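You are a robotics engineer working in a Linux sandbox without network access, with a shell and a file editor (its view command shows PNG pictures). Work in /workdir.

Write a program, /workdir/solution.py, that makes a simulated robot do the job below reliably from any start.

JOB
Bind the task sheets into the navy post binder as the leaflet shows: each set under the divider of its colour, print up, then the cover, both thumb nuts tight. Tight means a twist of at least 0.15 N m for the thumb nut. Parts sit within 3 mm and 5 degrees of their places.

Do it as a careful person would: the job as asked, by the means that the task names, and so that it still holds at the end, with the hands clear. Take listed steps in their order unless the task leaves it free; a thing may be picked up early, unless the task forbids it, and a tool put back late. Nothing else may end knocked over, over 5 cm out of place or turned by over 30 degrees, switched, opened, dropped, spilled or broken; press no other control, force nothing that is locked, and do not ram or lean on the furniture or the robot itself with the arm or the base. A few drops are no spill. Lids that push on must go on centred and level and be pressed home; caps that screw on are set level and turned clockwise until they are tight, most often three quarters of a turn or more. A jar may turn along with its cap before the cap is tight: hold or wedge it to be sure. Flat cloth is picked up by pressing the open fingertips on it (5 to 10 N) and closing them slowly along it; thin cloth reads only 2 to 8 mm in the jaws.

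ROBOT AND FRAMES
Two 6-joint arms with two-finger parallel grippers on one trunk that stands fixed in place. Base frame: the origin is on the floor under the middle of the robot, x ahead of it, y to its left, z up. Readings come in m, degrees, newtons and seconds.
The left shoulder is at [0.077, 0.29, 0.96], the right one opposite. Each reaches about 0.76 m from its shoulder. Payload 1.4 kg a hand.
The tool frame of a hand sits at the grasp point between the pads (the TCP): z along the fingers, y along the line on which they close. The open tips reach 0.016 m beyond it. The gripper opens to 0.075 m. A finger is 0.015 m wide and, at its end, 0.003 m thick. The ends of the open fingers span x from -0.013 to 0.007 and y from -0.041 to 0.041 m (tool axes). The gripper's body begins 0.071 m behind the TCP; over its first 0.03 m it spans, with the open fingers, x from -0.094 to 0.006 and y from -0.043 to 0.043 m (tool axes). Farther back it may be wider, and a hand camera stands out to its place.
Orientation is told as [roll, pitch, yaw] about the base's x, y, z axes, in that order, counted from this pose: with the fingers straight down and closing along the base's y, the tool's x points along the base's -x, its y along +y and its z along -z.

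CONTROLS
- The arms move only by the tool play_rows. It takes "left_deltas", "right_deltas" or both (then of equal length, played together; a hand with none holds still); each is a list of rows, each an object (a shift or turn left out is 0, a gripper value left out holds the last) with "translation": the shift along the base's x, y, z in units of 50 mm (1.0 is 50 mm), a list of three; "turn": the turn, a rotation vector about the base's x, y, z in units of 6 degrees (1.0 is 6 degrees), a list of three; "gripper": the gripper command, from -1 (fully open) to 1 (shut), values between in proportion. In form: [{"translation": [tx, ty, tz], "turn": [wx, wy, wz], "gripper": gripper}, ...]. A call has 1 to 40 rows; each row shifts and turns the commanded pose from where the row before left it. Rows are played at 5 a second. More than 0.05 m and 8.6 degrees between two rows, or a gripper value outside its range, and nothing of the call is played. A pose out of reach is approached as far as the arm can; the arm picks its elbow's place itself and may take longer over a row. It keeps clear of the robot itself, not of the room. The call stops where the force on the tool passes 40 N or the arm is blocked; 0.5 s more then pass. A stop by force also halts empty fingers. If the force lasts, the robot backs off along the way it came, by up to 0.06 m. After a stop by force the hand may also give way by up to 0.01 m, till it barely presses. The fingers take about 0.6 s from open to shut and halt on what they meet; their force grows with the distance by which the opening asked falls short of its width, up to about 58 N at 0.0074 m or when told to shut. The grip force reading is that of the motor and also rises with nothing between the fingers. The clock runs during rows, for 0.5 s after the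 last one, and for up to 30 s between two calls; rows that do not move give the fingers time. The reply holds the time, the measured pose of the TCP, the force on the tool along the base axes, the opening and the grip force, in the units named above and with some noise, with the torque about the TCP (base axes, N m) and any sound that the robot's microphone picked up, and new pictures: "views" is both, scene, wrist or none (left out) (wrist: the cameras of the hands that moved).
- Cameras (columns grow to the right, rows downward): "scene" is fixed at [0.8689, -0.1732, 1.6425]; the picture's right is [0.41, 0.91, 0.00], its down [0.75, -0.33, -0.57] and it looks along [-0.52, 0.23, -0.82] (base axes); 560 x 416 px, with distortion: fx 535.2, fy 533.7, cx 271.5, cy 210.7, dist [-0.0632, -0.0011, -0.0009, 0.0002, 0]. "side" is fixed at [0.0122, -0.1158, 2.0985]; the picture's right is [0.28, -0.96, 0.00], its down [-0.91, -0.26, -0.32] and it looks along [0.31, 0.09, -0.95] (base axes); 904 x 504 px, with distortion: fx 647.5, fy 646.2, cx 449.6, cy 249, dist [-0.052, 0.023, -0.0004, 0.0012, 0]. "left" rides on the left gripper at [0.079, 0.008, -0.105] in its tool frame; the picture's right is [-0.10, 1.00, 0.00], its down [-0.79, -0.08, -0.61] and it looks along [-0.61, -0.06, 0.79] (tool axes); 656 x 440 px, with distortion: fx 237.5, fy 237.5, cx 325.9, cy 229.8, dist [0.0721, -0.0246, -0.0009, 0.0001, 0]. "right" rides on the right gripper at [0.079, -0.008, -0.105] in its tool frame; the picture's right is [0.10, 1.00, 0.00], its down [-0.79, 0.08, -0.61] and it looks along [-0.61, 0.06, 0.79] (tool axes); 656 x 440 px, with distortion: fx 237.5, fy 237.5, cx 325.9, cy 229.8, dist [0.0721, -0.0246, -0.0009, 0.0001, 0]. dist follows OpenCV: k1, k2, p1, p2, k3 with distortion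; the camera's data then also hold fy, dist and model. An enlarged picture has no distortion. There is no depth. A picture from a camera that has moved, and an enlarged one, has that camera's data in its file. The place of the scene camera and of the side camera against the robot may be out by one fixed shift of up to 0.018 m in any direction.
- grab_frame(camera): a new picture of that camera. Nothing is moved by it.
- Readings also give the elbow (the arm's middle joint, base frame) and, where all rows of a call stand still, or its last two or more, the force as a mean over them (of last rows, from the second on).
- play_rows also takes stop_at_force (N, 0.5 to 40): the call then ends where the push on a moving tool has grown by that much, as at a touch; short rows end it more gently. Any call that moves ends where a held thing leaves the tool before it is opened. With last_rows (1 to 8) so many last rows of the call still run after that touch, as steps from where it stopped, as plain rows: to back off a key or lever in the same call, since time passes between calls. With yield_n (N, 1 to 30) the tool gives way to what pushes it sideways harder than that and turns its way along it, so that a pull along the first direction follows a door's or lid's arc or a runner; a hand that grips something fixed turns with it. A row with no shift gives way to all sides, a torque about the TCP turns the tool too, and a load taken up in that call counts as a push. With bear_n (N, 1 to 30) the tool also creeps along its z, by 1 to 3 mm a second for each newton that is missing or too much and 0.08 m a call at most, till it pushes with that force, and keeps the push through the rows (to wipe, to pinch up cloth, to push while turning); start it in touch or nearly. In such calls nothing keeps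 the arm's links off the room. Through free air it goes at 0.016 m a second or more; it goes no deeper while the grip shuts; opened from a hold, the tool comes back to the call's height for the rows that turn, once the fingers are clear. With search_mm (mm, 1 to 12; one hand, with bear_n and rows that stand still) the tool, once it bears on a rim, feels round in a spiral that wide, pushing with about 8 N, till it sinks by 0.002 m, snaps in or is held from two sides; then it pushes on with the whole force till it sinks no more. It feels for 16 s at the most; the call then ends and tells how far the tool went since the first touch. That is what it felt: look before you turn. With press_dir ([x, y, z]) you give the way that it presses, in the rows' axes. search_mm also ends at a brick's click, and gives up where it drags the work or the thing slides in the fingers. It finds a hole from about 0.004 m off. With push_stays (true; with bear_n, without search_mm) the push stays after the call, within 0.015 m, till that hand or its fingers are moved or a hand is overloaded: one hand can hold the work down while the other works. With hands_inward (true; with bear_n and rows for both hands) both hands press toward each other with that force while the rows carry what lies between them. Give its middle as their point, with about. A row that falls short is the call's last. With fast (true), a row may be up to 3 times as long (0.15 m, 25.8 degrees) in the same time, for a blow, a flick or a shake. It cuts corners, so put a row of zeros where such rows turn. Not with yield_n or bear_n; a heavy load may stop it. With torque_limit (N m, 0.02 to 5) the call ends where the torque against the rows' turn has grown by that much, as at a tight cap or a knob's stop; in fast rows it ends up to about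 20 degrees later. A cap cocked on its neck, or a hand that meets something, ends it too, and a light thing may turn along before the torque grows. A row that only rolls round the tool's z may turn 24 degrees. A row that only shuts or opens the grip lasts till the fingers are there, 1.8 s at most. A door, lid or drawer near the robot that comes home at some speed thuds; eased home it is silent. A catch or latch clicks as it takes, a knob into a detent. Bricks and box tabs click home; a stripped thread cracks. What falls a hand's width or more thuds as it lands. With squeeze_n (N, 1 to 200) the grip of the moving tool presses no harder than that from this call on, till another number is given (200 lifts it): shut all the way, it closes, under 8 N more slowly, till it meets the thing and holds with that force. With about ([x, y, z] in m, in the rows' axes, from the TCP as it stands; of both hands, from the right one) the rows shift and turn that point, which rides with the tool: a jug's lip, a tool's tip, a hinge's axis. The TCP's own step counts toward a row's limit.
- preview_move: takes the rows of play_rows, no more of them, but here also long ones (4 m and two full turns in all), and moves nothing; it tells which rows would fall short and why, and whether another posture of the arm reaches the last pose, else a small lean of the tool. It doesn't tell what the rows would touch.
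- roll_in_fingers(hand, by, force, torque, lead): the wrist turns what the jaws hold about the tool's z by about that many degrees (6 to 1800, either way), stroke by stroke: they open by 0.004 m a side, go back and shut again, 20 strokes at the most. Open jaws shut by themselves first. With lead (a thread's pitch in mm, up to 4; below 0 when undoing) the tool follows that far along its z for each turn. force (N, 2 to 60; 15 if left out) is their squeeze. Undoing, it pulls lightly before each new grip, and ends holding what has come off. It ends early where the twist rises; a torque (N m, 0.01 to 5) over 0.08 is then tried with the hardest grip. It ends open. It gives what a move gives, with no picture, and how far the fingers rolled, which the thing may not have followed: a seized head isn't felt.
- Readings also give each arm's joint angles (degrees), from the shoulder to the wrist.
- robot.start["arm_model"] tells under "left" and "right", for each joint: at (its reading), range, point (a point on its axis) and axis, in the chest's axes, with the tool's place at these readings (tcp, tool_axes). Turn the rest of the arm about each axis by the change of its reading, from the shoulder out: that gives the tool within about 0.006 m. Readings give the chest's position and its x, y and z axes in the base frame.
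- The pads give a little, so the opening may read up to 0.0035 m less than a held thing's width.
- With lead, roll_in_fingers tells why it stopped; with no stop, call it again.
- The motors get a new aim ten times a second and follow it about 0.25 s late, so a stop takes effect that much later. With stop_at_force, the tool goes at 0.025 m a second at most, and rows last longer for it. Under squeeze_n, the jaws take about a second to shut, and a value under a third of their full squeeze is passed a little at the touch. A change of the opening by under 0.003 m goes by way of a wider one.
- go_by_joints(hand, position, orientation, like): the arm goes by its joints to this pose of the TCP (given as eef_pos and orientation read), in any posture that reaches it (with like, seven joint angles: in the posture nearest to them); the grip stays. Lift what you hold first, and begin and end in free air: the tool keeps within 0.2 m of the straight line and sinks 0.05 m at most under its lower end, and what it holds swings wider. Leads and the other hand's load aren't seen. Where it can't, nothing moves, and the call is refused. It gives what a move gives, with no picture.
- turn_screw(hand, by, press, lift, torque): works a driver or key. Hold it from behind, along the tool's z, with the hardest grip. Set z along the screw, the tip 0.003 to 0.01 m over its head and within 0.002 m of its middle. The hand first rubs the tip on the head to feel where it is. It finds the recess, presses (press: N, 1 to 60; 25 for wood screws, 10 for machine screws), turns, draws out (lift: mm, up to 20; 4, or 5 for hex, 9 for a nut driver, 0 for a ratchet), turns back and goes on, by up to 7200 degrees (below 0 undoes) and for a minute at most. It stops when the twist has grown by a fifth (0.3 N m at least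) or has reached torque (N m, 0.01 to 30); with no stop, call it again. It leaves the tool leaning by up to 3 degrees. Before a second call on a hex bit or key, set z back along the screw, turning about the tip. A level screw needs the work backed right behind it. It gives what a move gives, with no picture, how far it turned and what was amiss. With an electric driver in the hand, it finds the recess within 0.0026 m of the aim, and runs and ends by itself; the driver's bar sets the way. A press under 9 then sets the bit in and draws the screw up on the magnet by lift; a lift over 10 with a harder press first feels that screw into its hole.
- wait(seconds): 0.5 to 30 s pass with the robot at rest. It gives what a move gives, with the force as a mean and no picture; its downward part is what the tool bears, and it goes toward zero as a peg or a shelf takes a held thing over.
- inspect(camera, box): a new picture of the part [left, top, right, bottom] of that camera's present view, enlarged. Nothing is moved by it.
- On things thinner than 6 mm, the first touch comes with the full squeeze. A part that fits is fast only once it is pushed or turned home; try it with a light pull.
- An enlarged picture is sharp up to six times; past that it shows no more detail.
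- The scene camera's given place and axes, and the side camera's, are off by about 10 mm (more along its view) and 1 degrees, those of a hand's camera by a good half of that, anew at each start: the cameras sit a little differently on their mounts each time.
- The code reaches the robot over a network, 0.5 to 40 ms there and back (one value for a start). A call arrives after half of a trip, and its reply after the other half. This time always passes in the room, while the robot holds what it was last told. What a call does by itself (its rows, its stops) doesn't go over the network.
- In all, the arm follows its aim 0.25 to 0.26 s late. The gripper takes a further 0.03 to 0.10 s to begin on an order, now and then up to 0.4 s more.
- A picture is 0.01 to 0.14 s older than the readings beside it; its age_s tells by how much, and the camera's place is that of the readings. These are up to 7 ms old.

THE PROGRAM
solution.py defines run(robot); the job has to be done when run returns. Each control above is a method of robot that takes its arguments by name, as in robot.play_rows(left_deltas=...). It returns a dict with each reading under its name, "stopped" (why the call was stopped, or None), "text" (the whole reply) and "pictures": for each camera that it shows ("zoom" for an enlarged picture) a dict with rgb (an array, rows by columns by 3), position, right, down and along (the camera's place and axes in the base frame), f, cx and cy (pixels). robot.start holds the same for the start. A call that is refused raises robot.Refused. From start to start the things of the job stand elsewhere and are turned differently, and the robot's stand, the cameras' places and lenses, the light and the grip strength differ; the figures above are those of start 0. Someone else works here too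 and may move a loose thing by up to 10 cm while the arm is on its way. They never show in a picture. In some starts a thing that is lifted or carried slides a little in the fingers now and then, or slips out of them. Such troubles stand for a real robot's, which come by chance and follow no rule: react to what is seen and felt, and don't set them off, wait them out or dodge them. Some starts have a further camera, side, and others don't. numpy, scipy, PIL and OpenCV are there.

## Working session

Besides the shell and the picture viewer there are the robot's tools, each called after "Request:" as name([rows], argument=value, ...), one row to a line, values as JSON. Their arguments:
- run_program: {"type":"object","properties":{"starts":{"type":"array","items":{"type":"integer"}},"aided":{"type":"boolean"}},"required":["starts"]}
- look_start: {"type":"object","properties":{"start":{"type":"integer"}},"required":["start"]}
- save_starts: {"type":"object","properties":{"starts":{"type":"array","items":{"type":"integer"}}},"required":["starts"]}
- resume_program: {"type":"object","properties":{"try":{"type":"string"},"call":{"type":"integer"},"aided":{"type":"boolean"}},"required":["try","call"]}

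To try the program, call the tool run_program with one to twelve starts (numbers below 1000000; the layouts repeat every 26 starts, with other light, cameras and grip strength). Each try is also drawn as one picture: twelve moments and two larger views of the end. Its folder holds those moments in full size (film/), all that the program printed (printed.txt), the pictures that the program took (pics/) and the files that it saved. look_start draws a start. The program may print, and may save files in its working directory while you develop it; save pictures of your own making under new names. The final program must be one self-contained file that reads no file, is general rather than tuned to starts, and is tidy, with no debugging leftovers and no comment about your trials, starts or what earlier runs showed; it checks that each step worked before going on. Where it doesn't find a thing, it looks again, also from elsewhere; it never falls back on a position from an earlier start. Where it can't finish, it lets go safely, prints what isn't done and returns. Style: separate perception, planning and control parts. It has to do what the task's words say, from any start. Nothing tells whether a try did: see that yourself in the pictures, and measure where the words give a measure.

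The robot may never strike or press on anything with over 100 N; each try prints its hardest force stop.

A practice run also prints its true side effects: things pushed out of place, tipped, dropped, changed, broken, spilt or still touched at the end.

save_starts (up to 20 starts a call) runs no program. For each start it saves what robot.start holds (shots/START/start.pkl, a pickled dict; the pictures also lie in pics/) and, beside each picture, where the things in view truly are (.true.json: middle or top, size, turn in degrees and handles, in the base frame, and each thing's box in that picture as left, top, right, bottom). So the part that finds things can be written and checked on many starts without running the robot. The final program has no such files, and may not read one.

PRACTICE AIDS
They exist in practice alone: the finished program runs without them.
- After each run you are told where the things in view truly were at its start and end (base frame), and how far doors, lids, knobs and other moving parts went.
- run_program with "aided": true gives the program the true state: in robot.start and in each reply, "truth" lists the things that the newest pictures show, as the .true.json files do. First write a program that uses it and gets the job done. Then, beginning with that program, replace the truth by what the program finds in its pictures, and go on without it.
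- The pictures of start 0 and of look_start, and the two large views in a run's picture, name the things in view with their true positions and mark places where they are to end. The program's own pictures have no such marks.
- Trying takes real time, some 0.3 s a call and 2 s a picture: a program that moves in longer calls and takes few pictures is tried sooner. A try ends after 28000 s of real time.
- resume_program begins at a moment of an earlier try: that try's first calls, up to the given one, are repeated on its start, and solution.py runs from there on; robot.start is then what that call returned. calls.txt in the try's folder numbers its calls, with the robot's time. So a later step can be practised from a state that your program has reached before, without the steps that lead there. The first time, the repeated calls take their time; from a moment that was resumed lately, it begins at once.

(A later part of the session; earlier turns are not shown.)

View /workdir/out/mos_scene0.jpg

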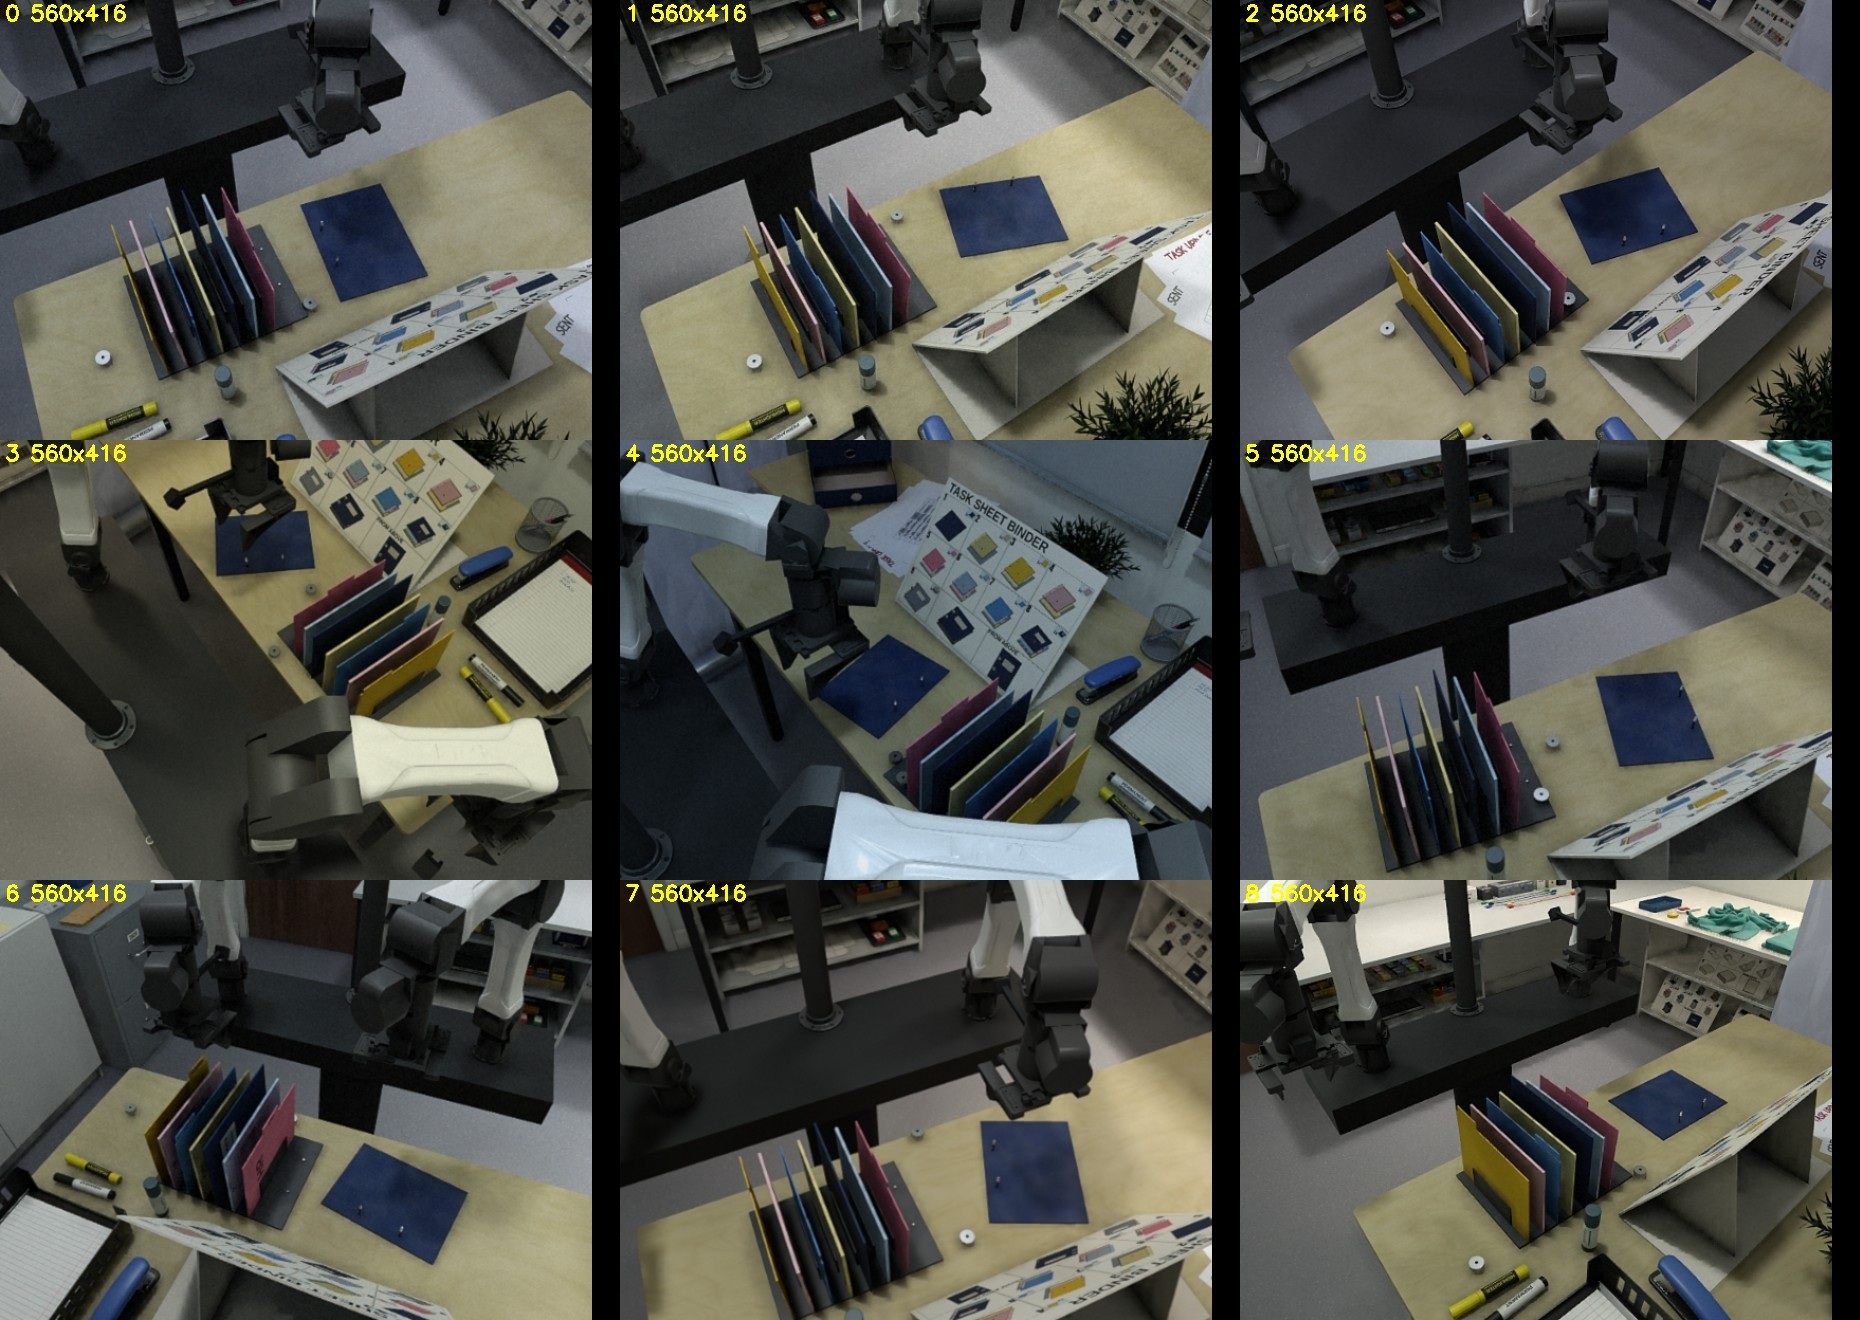

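View /workdir/out/mos_side0.jpg

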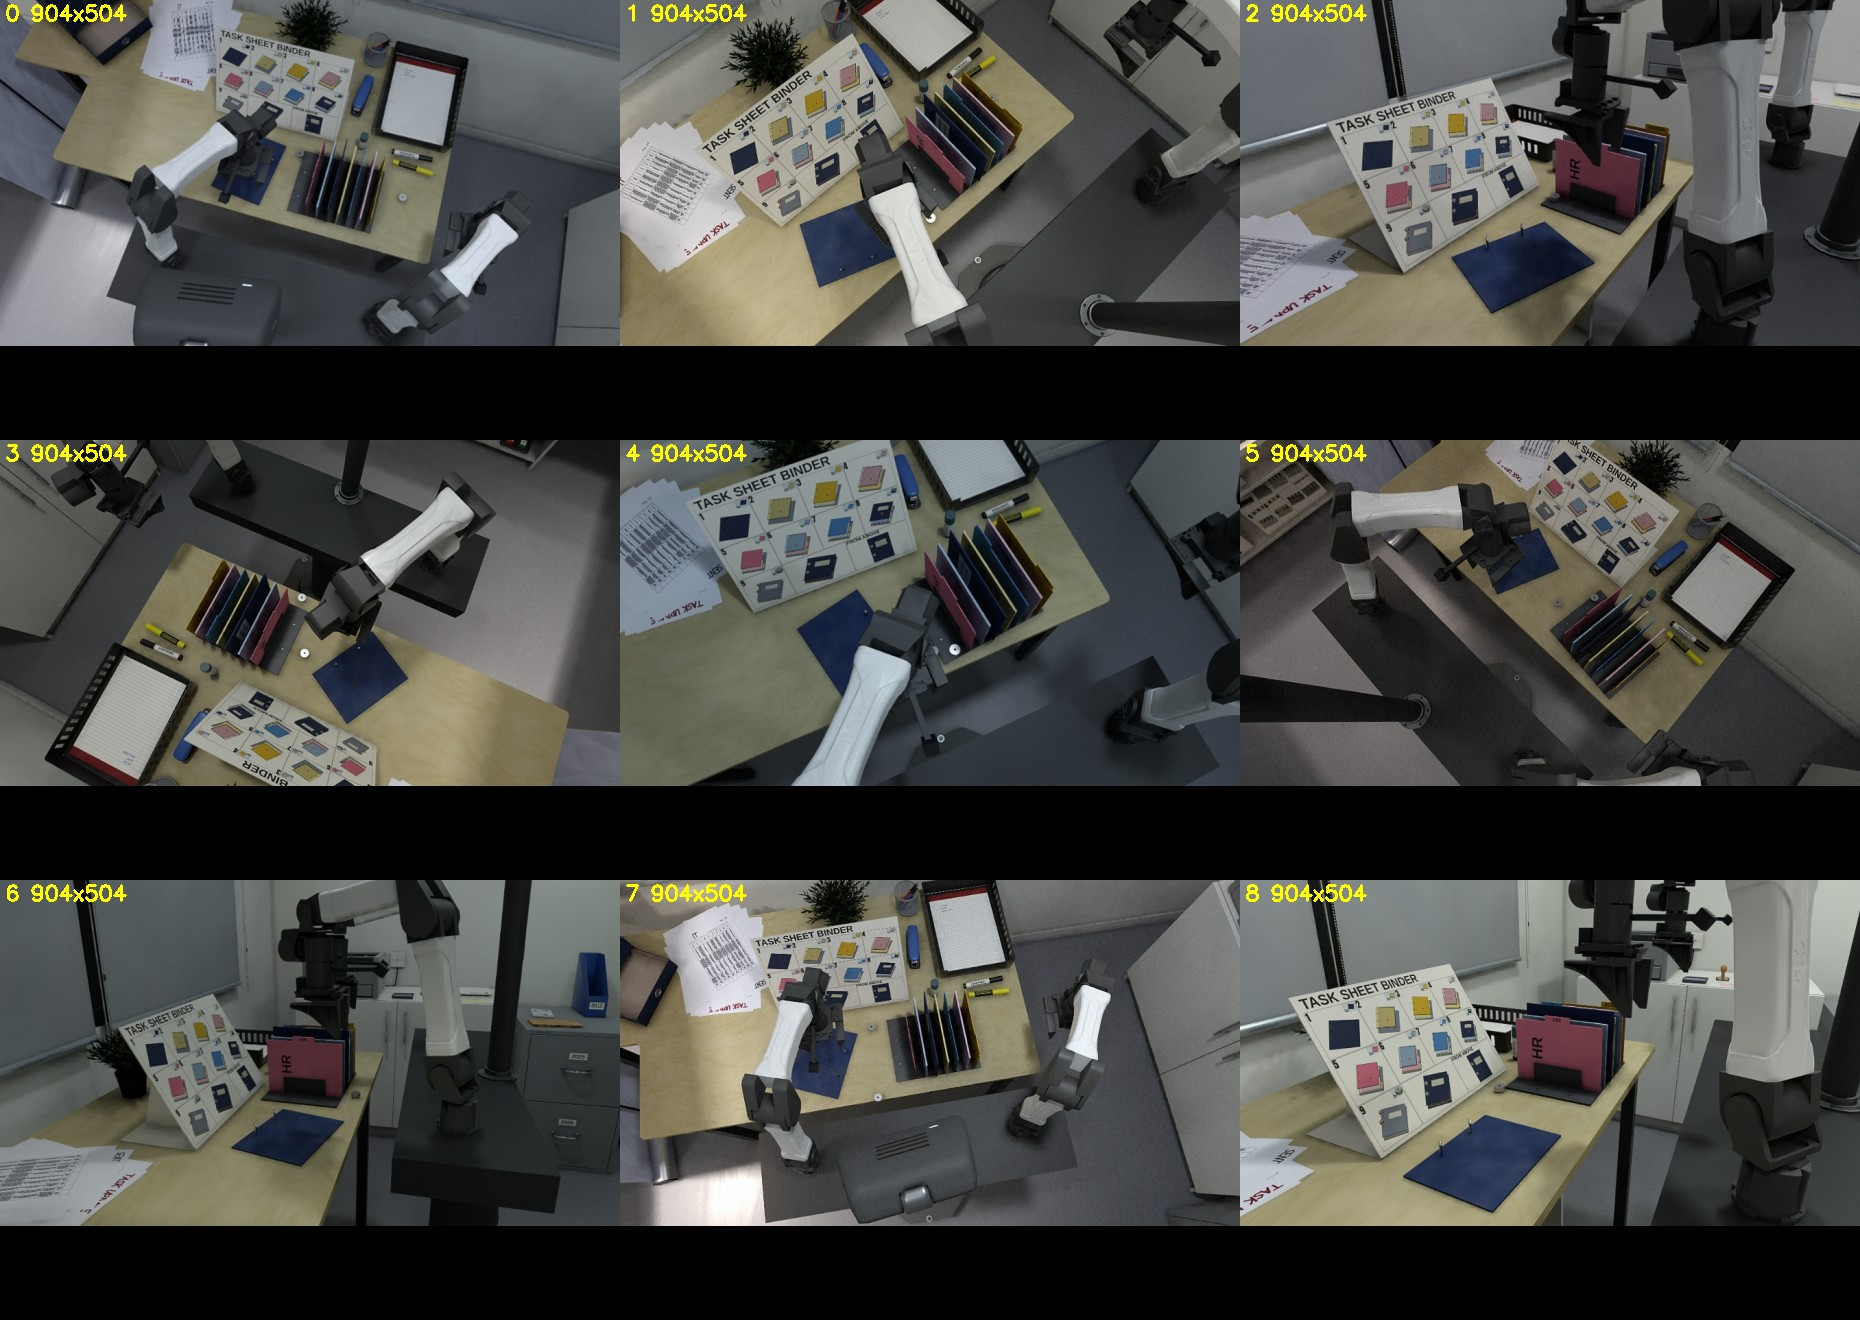

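```bash
cd /workdir; cat > solution.py <<'E'
import numpy as np, cv2, pickle
def proj(p,X):
    d=np.array(X)-p['position']
    return p['cx']+p['f']*d@p['right']/(d@p['along']), p['cy']+p['f']*d@p['down']/(d@p['along'])
def run(robot):
    s=robot.start
    print([m for m in dir(robot) if not m.startswith('_')])
    th={t['name']:t for t in s['truth']} if isinstance(s['truth'],list) else s['truth']
    print(s['truth'])
    for cam,boxes in (('side',[[80,110,470,400],[110,130,280,290],[230,110,420,270],[150,260,330,400],[280,220,460,370],[440,170,640,330],[300,300,530,470]]),('scene',[[290,150,440,260],[100,170,340,380]])):
        for b in boxes:
            r=robot.inspect(camera=cam,box=b)
            z=r['pictures']['zoom']
            print(b,{k:(v.shape if k=='rgb' else v) for k,v in z.items()}, r['text'])
E
```

```text
(no output)
```

Request:
run_program(starts=[2], aided=true)

```text
start 2: the program ran to its end; ended at 0 s after 9 calls; force stops 0; side effects: none; picture: runs/003_start2/film.png
truly, at the start (base frame, m): navy post binder middle [0.424, 0.223, 0.767], turned 160.0 degrees; yellow task sheet set middle [0.413, -0.12, 0.83], turned -75.0 degrees; yellow divider middle [0.414, -0.212, 0.837], turned 90.0 degrees; pink task sheet set middle [0.413, -0.182, 0.83], turned -75.0 degrees; pink divider middle [0.413, -0.026, 0.837], turned 90.0 degrees; blue task sheet set middle [0.413, -0.058, 0.83], turned -75.0 degrees; blue divider middle [0.413, -0.15, 0.837], turned 90.0 degrees; navy binder cover middle [0.413, -0.089, 0.841], turned -76.0 degrees; thumb nut middle [0.497, 0.005, 0.763], turned -168.0 degrees; thumb nut middle [0.345, -0.268, 0.757], turned 48.0 degrees; desk sorter middle [0.413, -0.097, 0.776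], turned -90.0 degrees; binder leaflet middle [0.672, 0.172, 0.883], turned -90.0 degrees; highlighter cap middle [0.559, -0.361, 0.759], turned 178.0 degrees; glue stick cap middle [0.59, -0.14, 0.831], turned -90.0 degrees; highlighter middle [0.562, -0.313, 0.759], turned 177.0 degrees; glue stick middle [0.59, -0.14, 0.793], turned -90.0 degrees
truly, at the end (base frame, m): navy post binder middle [0.424, 0.223, 0.767], turned 160.0 degrees; yellow task sheet set middle [0.413, -0.12, 0.83], turned -75.0 degrees; yellow divider middle [0.414, -0.212, 0.837], turned 90.0 degrees; pink task sheet set middle [0.413, -0.182, 0.83], turned -75.0 degrees; pink divider middle [0.413, -0.026, 0.837], turned 90.0 degrees; blue task sheet set middle [0.413, -0.058, 0.83], turned -75.0 degrees; blue divider middle [0.413, -0.15, 0.837], turned 90.0 degrees; navy binder cover middle [0.413, -0.089, 0.841], turned -76.0 degrees; thumb nut middle [0.497, 0.005, 0.763], turned -168.0 degrees; thumb nut middle [0.345, -0.268, 0.757], turned 48.0 degrees; desk sorter middle [0.413, -0.097, 0.776], turned -90.0 degrees; binder leaflet middle [0.672, 0.172, 0.883], turned -90.0 degrees; highlighter cap middle [0.559, -0.361, 0.759], turned 178.0 degrees; glue stick cap middle [0.59, -0.14, 0.831], turned -90.0 degrees; highlighter middle [0.562, -0.313, 0.759], turned 177.0 degrees; glue stick middle [0.59, -0.14, 0.793], turned -90.0 degrees
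0.5742,  0.    ]), 'down': array([-0.2543,  0.3627, -0.8965]), 'along': array([ 0.5148, -0.734 , -0.443 ]), 'f': 1737.4, 'cx': 1253.5, 'cy': 376.4, 'age_s': 0.065, 'rgb': (506, 904, 3)} 3.10 times; it has an f, cx and cy of its own
[230, 110, 420, 270] {'position': array([0.0436, 0.6952, 1.229 ]), 'right': array([-0.8187, -0.5742,  0.    ]), 'down': array([-0.2543,  0.3627, -0.8965]), 'along': array([ 0.5148, -0.734 , -0.443 ]), 'f': 1751.9, 'cx': 845.4, 'cy': 440.0, 'age_s': 0.095, 'rgb': (506, 904, 3)} 3.13 times; it has an f, cx and cy of its own
[150, 260, 330, 400] {'position': array([0.0436, 0.6952, 1.229 ]), 'right': array([-0.8187, -0.5742,  0.    ]), 'down': array([-0.2543,  0.3627, -0.8965]), 'along': array([ 0.5148, -0.734 , -0.443 ]), 'f': 1984.3, 'cx': 1204.5, 'cy': -39.2, 'age_s': 0.058, 'rgb': (506, 904, 3)} 3.54 times; it has an f, cx and cy of its own
[280, 220, 460, 370] {'position': array([0.0436, 0.6952, 1.229 ]), 'right': array([-0.8187, -0.5742,  0.    ]), 'down': array([-0.2543,  0.3627, -0.8965]), 'along': array([ 0.5148, -0.734 , -0.443 ]), 'f': 1874.8, 'cx': 720.5, 'cy': 97.5, 'age_s': 0.088, 'rgb': (506, 904, 3)} 3.34 times; it has an f, cx and cy of its own
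[440, 170, 640, 330] {'position': array([0.0436, 0.6952, 1.229 ]), 'right': array([-0.8187, -0.5742,  0.    ]), 'down': array([-0.2543,  0.3627, -0.8965]), 'along': array([ 0.5148, -0.734 , -0.443 ]), 'f': 1761.0, 'cx': 166.2, 'cy': 249.9, 'age_s': 0.062, 'rgb': (506, 904, 3)} 3.14 times; it has an f, cx and cy of its own
[300, 300, 530, 470] {'position': array([0.0436, 0.6952, 1.229 ]), 'right': array([-0.8187, -0.5742,  0.    ]), 'down': array([-0.2543,  0.3627, -0.8965]), 'along': array([ 0.5148, -0.734 , -0.443 ]), 'f': 1640.8, 'cx': 555.1, 'cy': -149.7, 'age_s': 0.092, 'rgb': (506, 904, 3)} 2.93 times; it has an f, cx and cy of its own
[290, 150, 440, 260] {'position': array([ 0.7971, -0.312 ,  1.6351]), 'right': array([0.6274, 0.7787, 0.    ]), 'down': array([ 0.6337, -0.5106, -0.5812]), 'along': array([-0.4526,  0.3646, -0.8138]), 'f': 1983.6, 'cx': -68.8, 'cy': 228.0, 'age_s': 0.038, 'rgb': (414, 560, 3)} 3.71 times; it has an f, cx and cy of its own
[100, 170, 340, 380] {'position': array([ 0.7971, -0.312 ,  1.6351]), 'right': array([0.6274, 0.7787, 0.    ]), 'down': array([ 0.6337, -0.5106, -0.5812]), 'along': array([-0.4526,  0.3646, -0.8138]), 'f': 1037.6, 'cx': 381.6, 'cy': 79.5, 'age_s': 0.058, 'rgb': (414, 560, 3)} 1.94 times; it has an f, cx and cy of its own
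```

```bash
cd /workdir; ls runs/003_start2 runs/003_start2/pics; head -c 1500 runs/003_start2/printed.txt; cat runs/003_start2/calls.txt; python3 -c "
import cv2,glob,numpy as np
f=sorted(glob.glob('runs/003_start2/pics/*zoom*.png'));print(f)
im=[cv2.imread(x) for x in f]
cv2.imwrite('out/a.jpg',np.vstack([np.hstack(im[1:3]),np.hstack(im[3:5]),np.hstack(im[5:7])]),[1,92])
"
```

```text
runs/003_start2:
calls.txt
film
film.png
pics
printed.txt
solution.py

runs/003_start2/pics:
000_left.json
000_left.png
000_right.json
000_right.png
000_scene.json
000_scene.png
000_side.json
000_side.png
001_zoom.json
001_zoom.png
002_zoom.json
002_zoom.png
003_zoom.json
003_zoom.png
004_zoom.json
004_zoom.png
005_zoom.json
005_zoom.png
006_zoom.json
006_zoom.png
007_zoom.json
007_zoom.png
008_zoom.json
008_zoom.png
009_zoom.json
009_zoom.png
['Refused', 'start']
[{'name': 'navy post binder', 'centre': [0.424, 0.223, 0.767], 'size': [0.17, 0.22, 0.034], 'yaw': 160.0, 'tilt': 0, 'foot_top_z': [0.75, 0.784]}, {'name': 'yellow task sheet set', 'centre': [0.413, -0.12, 0.83], 'size': [0.148, 0.21, 0.004], 'yaw': -75.0, 'tilt': 90, 'foot_top_z': [0.756, 0.904]}, {'name': 'yellow divider', 'centre': [0.414, -0.212, 0.837], 'size': [0.162, 0.21, 0.002], 'yaw': 90.0, 'tilt': 91, 'foot_top_z': [0.756, 0.918]}, {'name': 'pink task sheet set', 'centre': [0.413, -0.182, 0.83], 'size': [0.148, 0.21, 0.004], 'yaw': -75.0, 'tilt': 90, 'foot_top_z': [0.756, 0.904]}, {'name': 'pink divider', 'centre': [0.413, -0.026, 0.837], 'size': [0.162, 0.21, 0.002], 'yaw': 90.0, 'tilt': 91, 'foot_top_z': [0.756, 0.918]}, {'name': 'blue task sheet set', 'centre': [0.413, -0.058, 0.83], 'size': [0.148, 0.21, 0.004], 'yaw': -75.0, 'tilt': 90, 'foot_top_z': [0.756, 0.904]}, {'name': 'blue divider', 'centre': [0.413, -0.15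, 0.837], 'size': [0.162, 0.21, 0.002], 'yaw': 90.0, 'tilt': 91, 'foot_top_z': [0.756, 0.918]}, {'name': 'navy binder cover', 'centre': [0.413, -0.089, 0.841], 'size': [0.17, 0.22, 0.003], 'yaw': -76.0, 'tilt': 90, 'foot_top_z': [0.756, 0.926]}, {'name': 'thumb nut', 'centre': [0.497, 0.005, 0.763], 'size': [0.025, 0.025, 0.014], 'yaw': -168.0, 'tilt': 0, 'foot_top_z': [0.756, 0.77]}, {'name': 'thumb nut', 'centre': [0.345, -0.268, 0.757], 'size': [0.025, 0.025, 0.014], 'yaw': 48.0, 'tilt': 0, 'foot_top_z': [0.75, 0.764]}, {'name1 0.1 s inspect
2 0.1 s inspect
3 0.1 s inspect
4 0.1 s inspect
5 0.2 s inspect
6 0.2 s inspect
7 0.2 s inspect
8 0.3 s inspect
9 0.3 s inspect
['runs/003_start2/pics/001_zoom.png', 'runs/003_start2/pics/002_zoom.png', 'runs/003_start2/pics/003_zoom.png', 'runs/003_start2/pics/004_zoom.png', 'runs/003_start2/pics/005_zoom.png', 'runs/003_start2/pics/006_zoom.png', 'runs/003_start2/pics/007_zoom.png', 'runs/003_start2/pics/008_zoom.png', 'runs/003_start2/pics/009_zoom.png']
```

View /workdir/out/a.jpg

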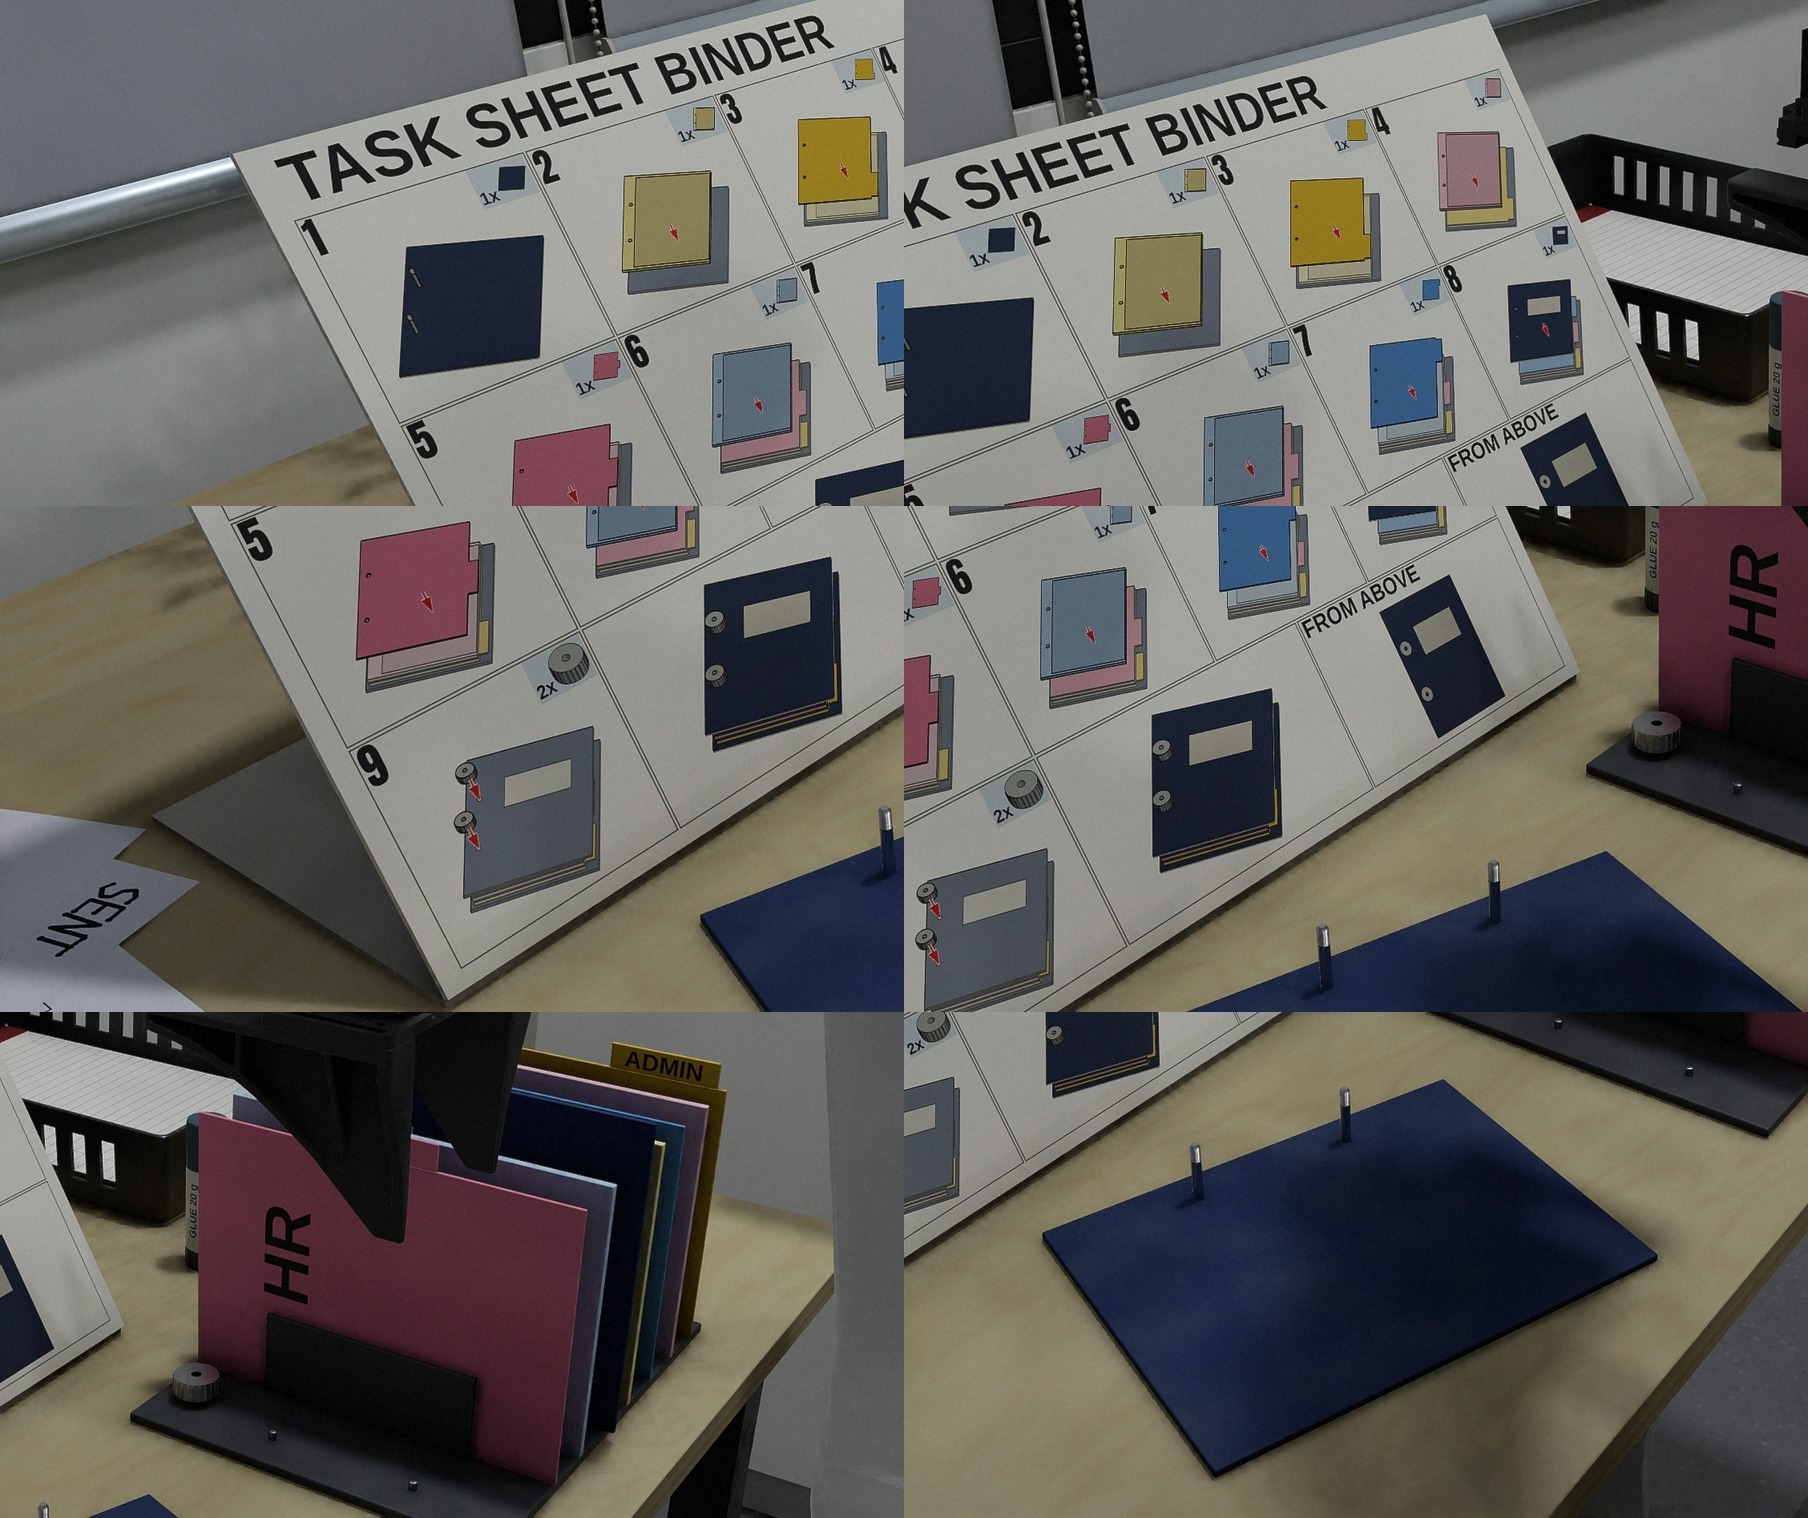

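```bash
cd /workdir; cat > dev/lib0.py <<'E'
import numpy as np, cv2, pickle, json, glob
from scipy.spatial.transform import Rotation as Rot
def load(s): return pickle.load(open(f'/workdir/shots/{s}/start.pkl','rb'))
def truth(s):
    th={}
    for f in glob.glob(f'/workdir/shots/{s}/pics/*.true.json'):
        for t in json.load(open(f))['things']: th[(t['name'],tuple(t['centre']))]=t
    return list(th.values())
def T(s,n): return [t for t in truth(s) if t['name']==n]
def Rc(p): return np.array([p['right'],p['down'],p['along']],float)
def proj(p,X):
    X=np.atleast_2d(np.array(X,float)); d=(X-np.array(p['position']))@Rc(p).T
    x=d[:,0]/d[:,2]; y=d[:,1]/d[:,2]
    k=p.get('dist')
    if k is not None:
        r2=x*x+y*y; g=1+k[0]*r2+k[1]*r2*r2
        x,y=x*g+2*k[2]*x*y+k[3]*(r2+2*x*x), y*g+k[2]*(r2+2*y*y)+2*k[3]*x*y
    return np.c_[p['cx']+p['f']*x,p['cy']+p.get('fy',p['f'])*y]
def ortho(p,z,xr,yr,res):
    xs=np.arange(xr[1],xr[0],-res); ys=np.arange(yr[1],yr[0],-res)
    X,Y=np.meshgrid(xs,ys,indexing='ij')
    uv=proj(p,np.c_[X.ravel(),Y.ravel(),np.full(X.size,z)]).astype(np.float32).reshape(X.shape+(2,))
    return cv2.remap(p['rgb'],uv[...,0],uv[...,1],cv2.INTER_LINEAR)
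E
cat > dev/o1.py <<'E'
from lib0 import *
rows=[]
for s,cam,z in [(0,'side',0.75),(0,'scene',0.75),(7,'side',0.75),(7,'side',0.86)]:
    p=load(s)['pictures'][cam]
    im=ortho(p,z,(-0.1,0.85),(-0.6,0.8),0.0015)[...,::-1].copy()
    im=np.clip(im*1.4,0,255).astype(np.uint8)
    for x in np.arange(-0.1,0.85,0.1):
        r=int((0.85-x)/0.0015); cv2.line(im,(0,r),(im.shape[1],r),(0,255,0),1); cv2.putText(im,f'{x:.1f}',(2,r-2),0,0.45,(0,255,255))
    for y in np.arange(-0.6,0.8,0.1):
        c=int((0.8-y)/0.0015); cv2.line(im,(c,0),(c,im.shape[0]),(0,255,0),1); cv2.putText(im,f'{y:.1f}',(c+2,12),0,0.45,(0,255,255))
    rows.append(im)
cv2.imwrite('/workdir/out/a.jpg',np.vstack([np.hstack(rows[:2]),np.hstack(rows[2:])]),[1,90])
for s in [0,1,4,13]:
    m=load(s)['arm_model']
    for h in ['left','right']: print(h,m[h]['at'],m[h]['point'][0],m[h]['range'])
E
cd dev; python3 o1.py
```

```text
left [29.34, 12.7, 0.0, 91.84, 75.1, 89.6, 29.09] [0.06, 0.3, -0.0409] [[-148.0, 173.0], [-88.0, 118.0], [0.0, 0.0], [2.0, 175.0], [-88.0, 88.0], [2.0, 178.0], [-118.0, 118.0]]
right [-32.8, 4.66, 0.0, 96.37, 78.91, 90.51, -32.6] [0.06, -0.3, -0.0409] [[-148.0, 173.0], [-88.0, 118.0], [0.0, 0.0], [2.0, 175.0], [-88.0, 88.0], [2.0, 178.0], [-118.0, 118.0]]
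left [18.16, 16.15, 0.0, 87.54, 76.17, 90.15, 17.9] [0.06, 0.3, -0.0409] [[-148.0, 173.0], [-88.0, 118.0], [0.0, 0.0], [2.0, 175.0], [-88.0, 88.0], [2.0, 178.0], [-118.0, 118.0]]
right [-24.31, 5.39, 0.0, 93.14, 81.31, 90.48, -23.98] [0.06, -0.3, -0.0409] [[-148.0, 173.0], [-88.0, 118.0], [0.0, 0.0], [2.0, 175.0], [-88.0, 88.0], [2.0, 178.0], [-118.0, 118.0]]
left [43.64, 16.07, 0.0, 87.62, 76.0, 89.66, 43.33] [0.06, 0.3, -0.0409] [[-148.0, 173.0], [-88.0, 118.0], [0.0, 0.0], [2.0, 175.0], [-88.0, 88.0], [2.0, 178.0], [-118.0, 118.0]]
right [-41.11, 4.25, 0.0, 89.79, 85.68, 90.42, -40.76] [0.06, -0.3, -0.0409] [[-148.0, 173.0], [-88.0, 118.0], [0.0, 0.0], [2.0, 175.0], [-88.0, 88.0], [2.0, 178.0], [-118.0, 118.0]]
left [9.84, 4.78, 0.0, 101.07, 74.07, 90.47, 9.59] [0.06, 0.3, -0.0409] [[-148.0, 173.0], [-88.0, 118.0], [0.0, 0.0], [2.0, 175.0], [-88.0, 88.0], [2.0, 178.0], [-118.0, 118.0]]
right [-18.2, 6.32, 0.0, 92.45, 81.3, 90.42, -17.98] [0.06, -0.3, -0.0409] [[-148.0, 173.0], [-88.0, 118.0], [0.0, 0.0], [2.0, 175.0], [-88.0, 88.0], [2.0, 178.0], [-118.0, 118.0]]
```

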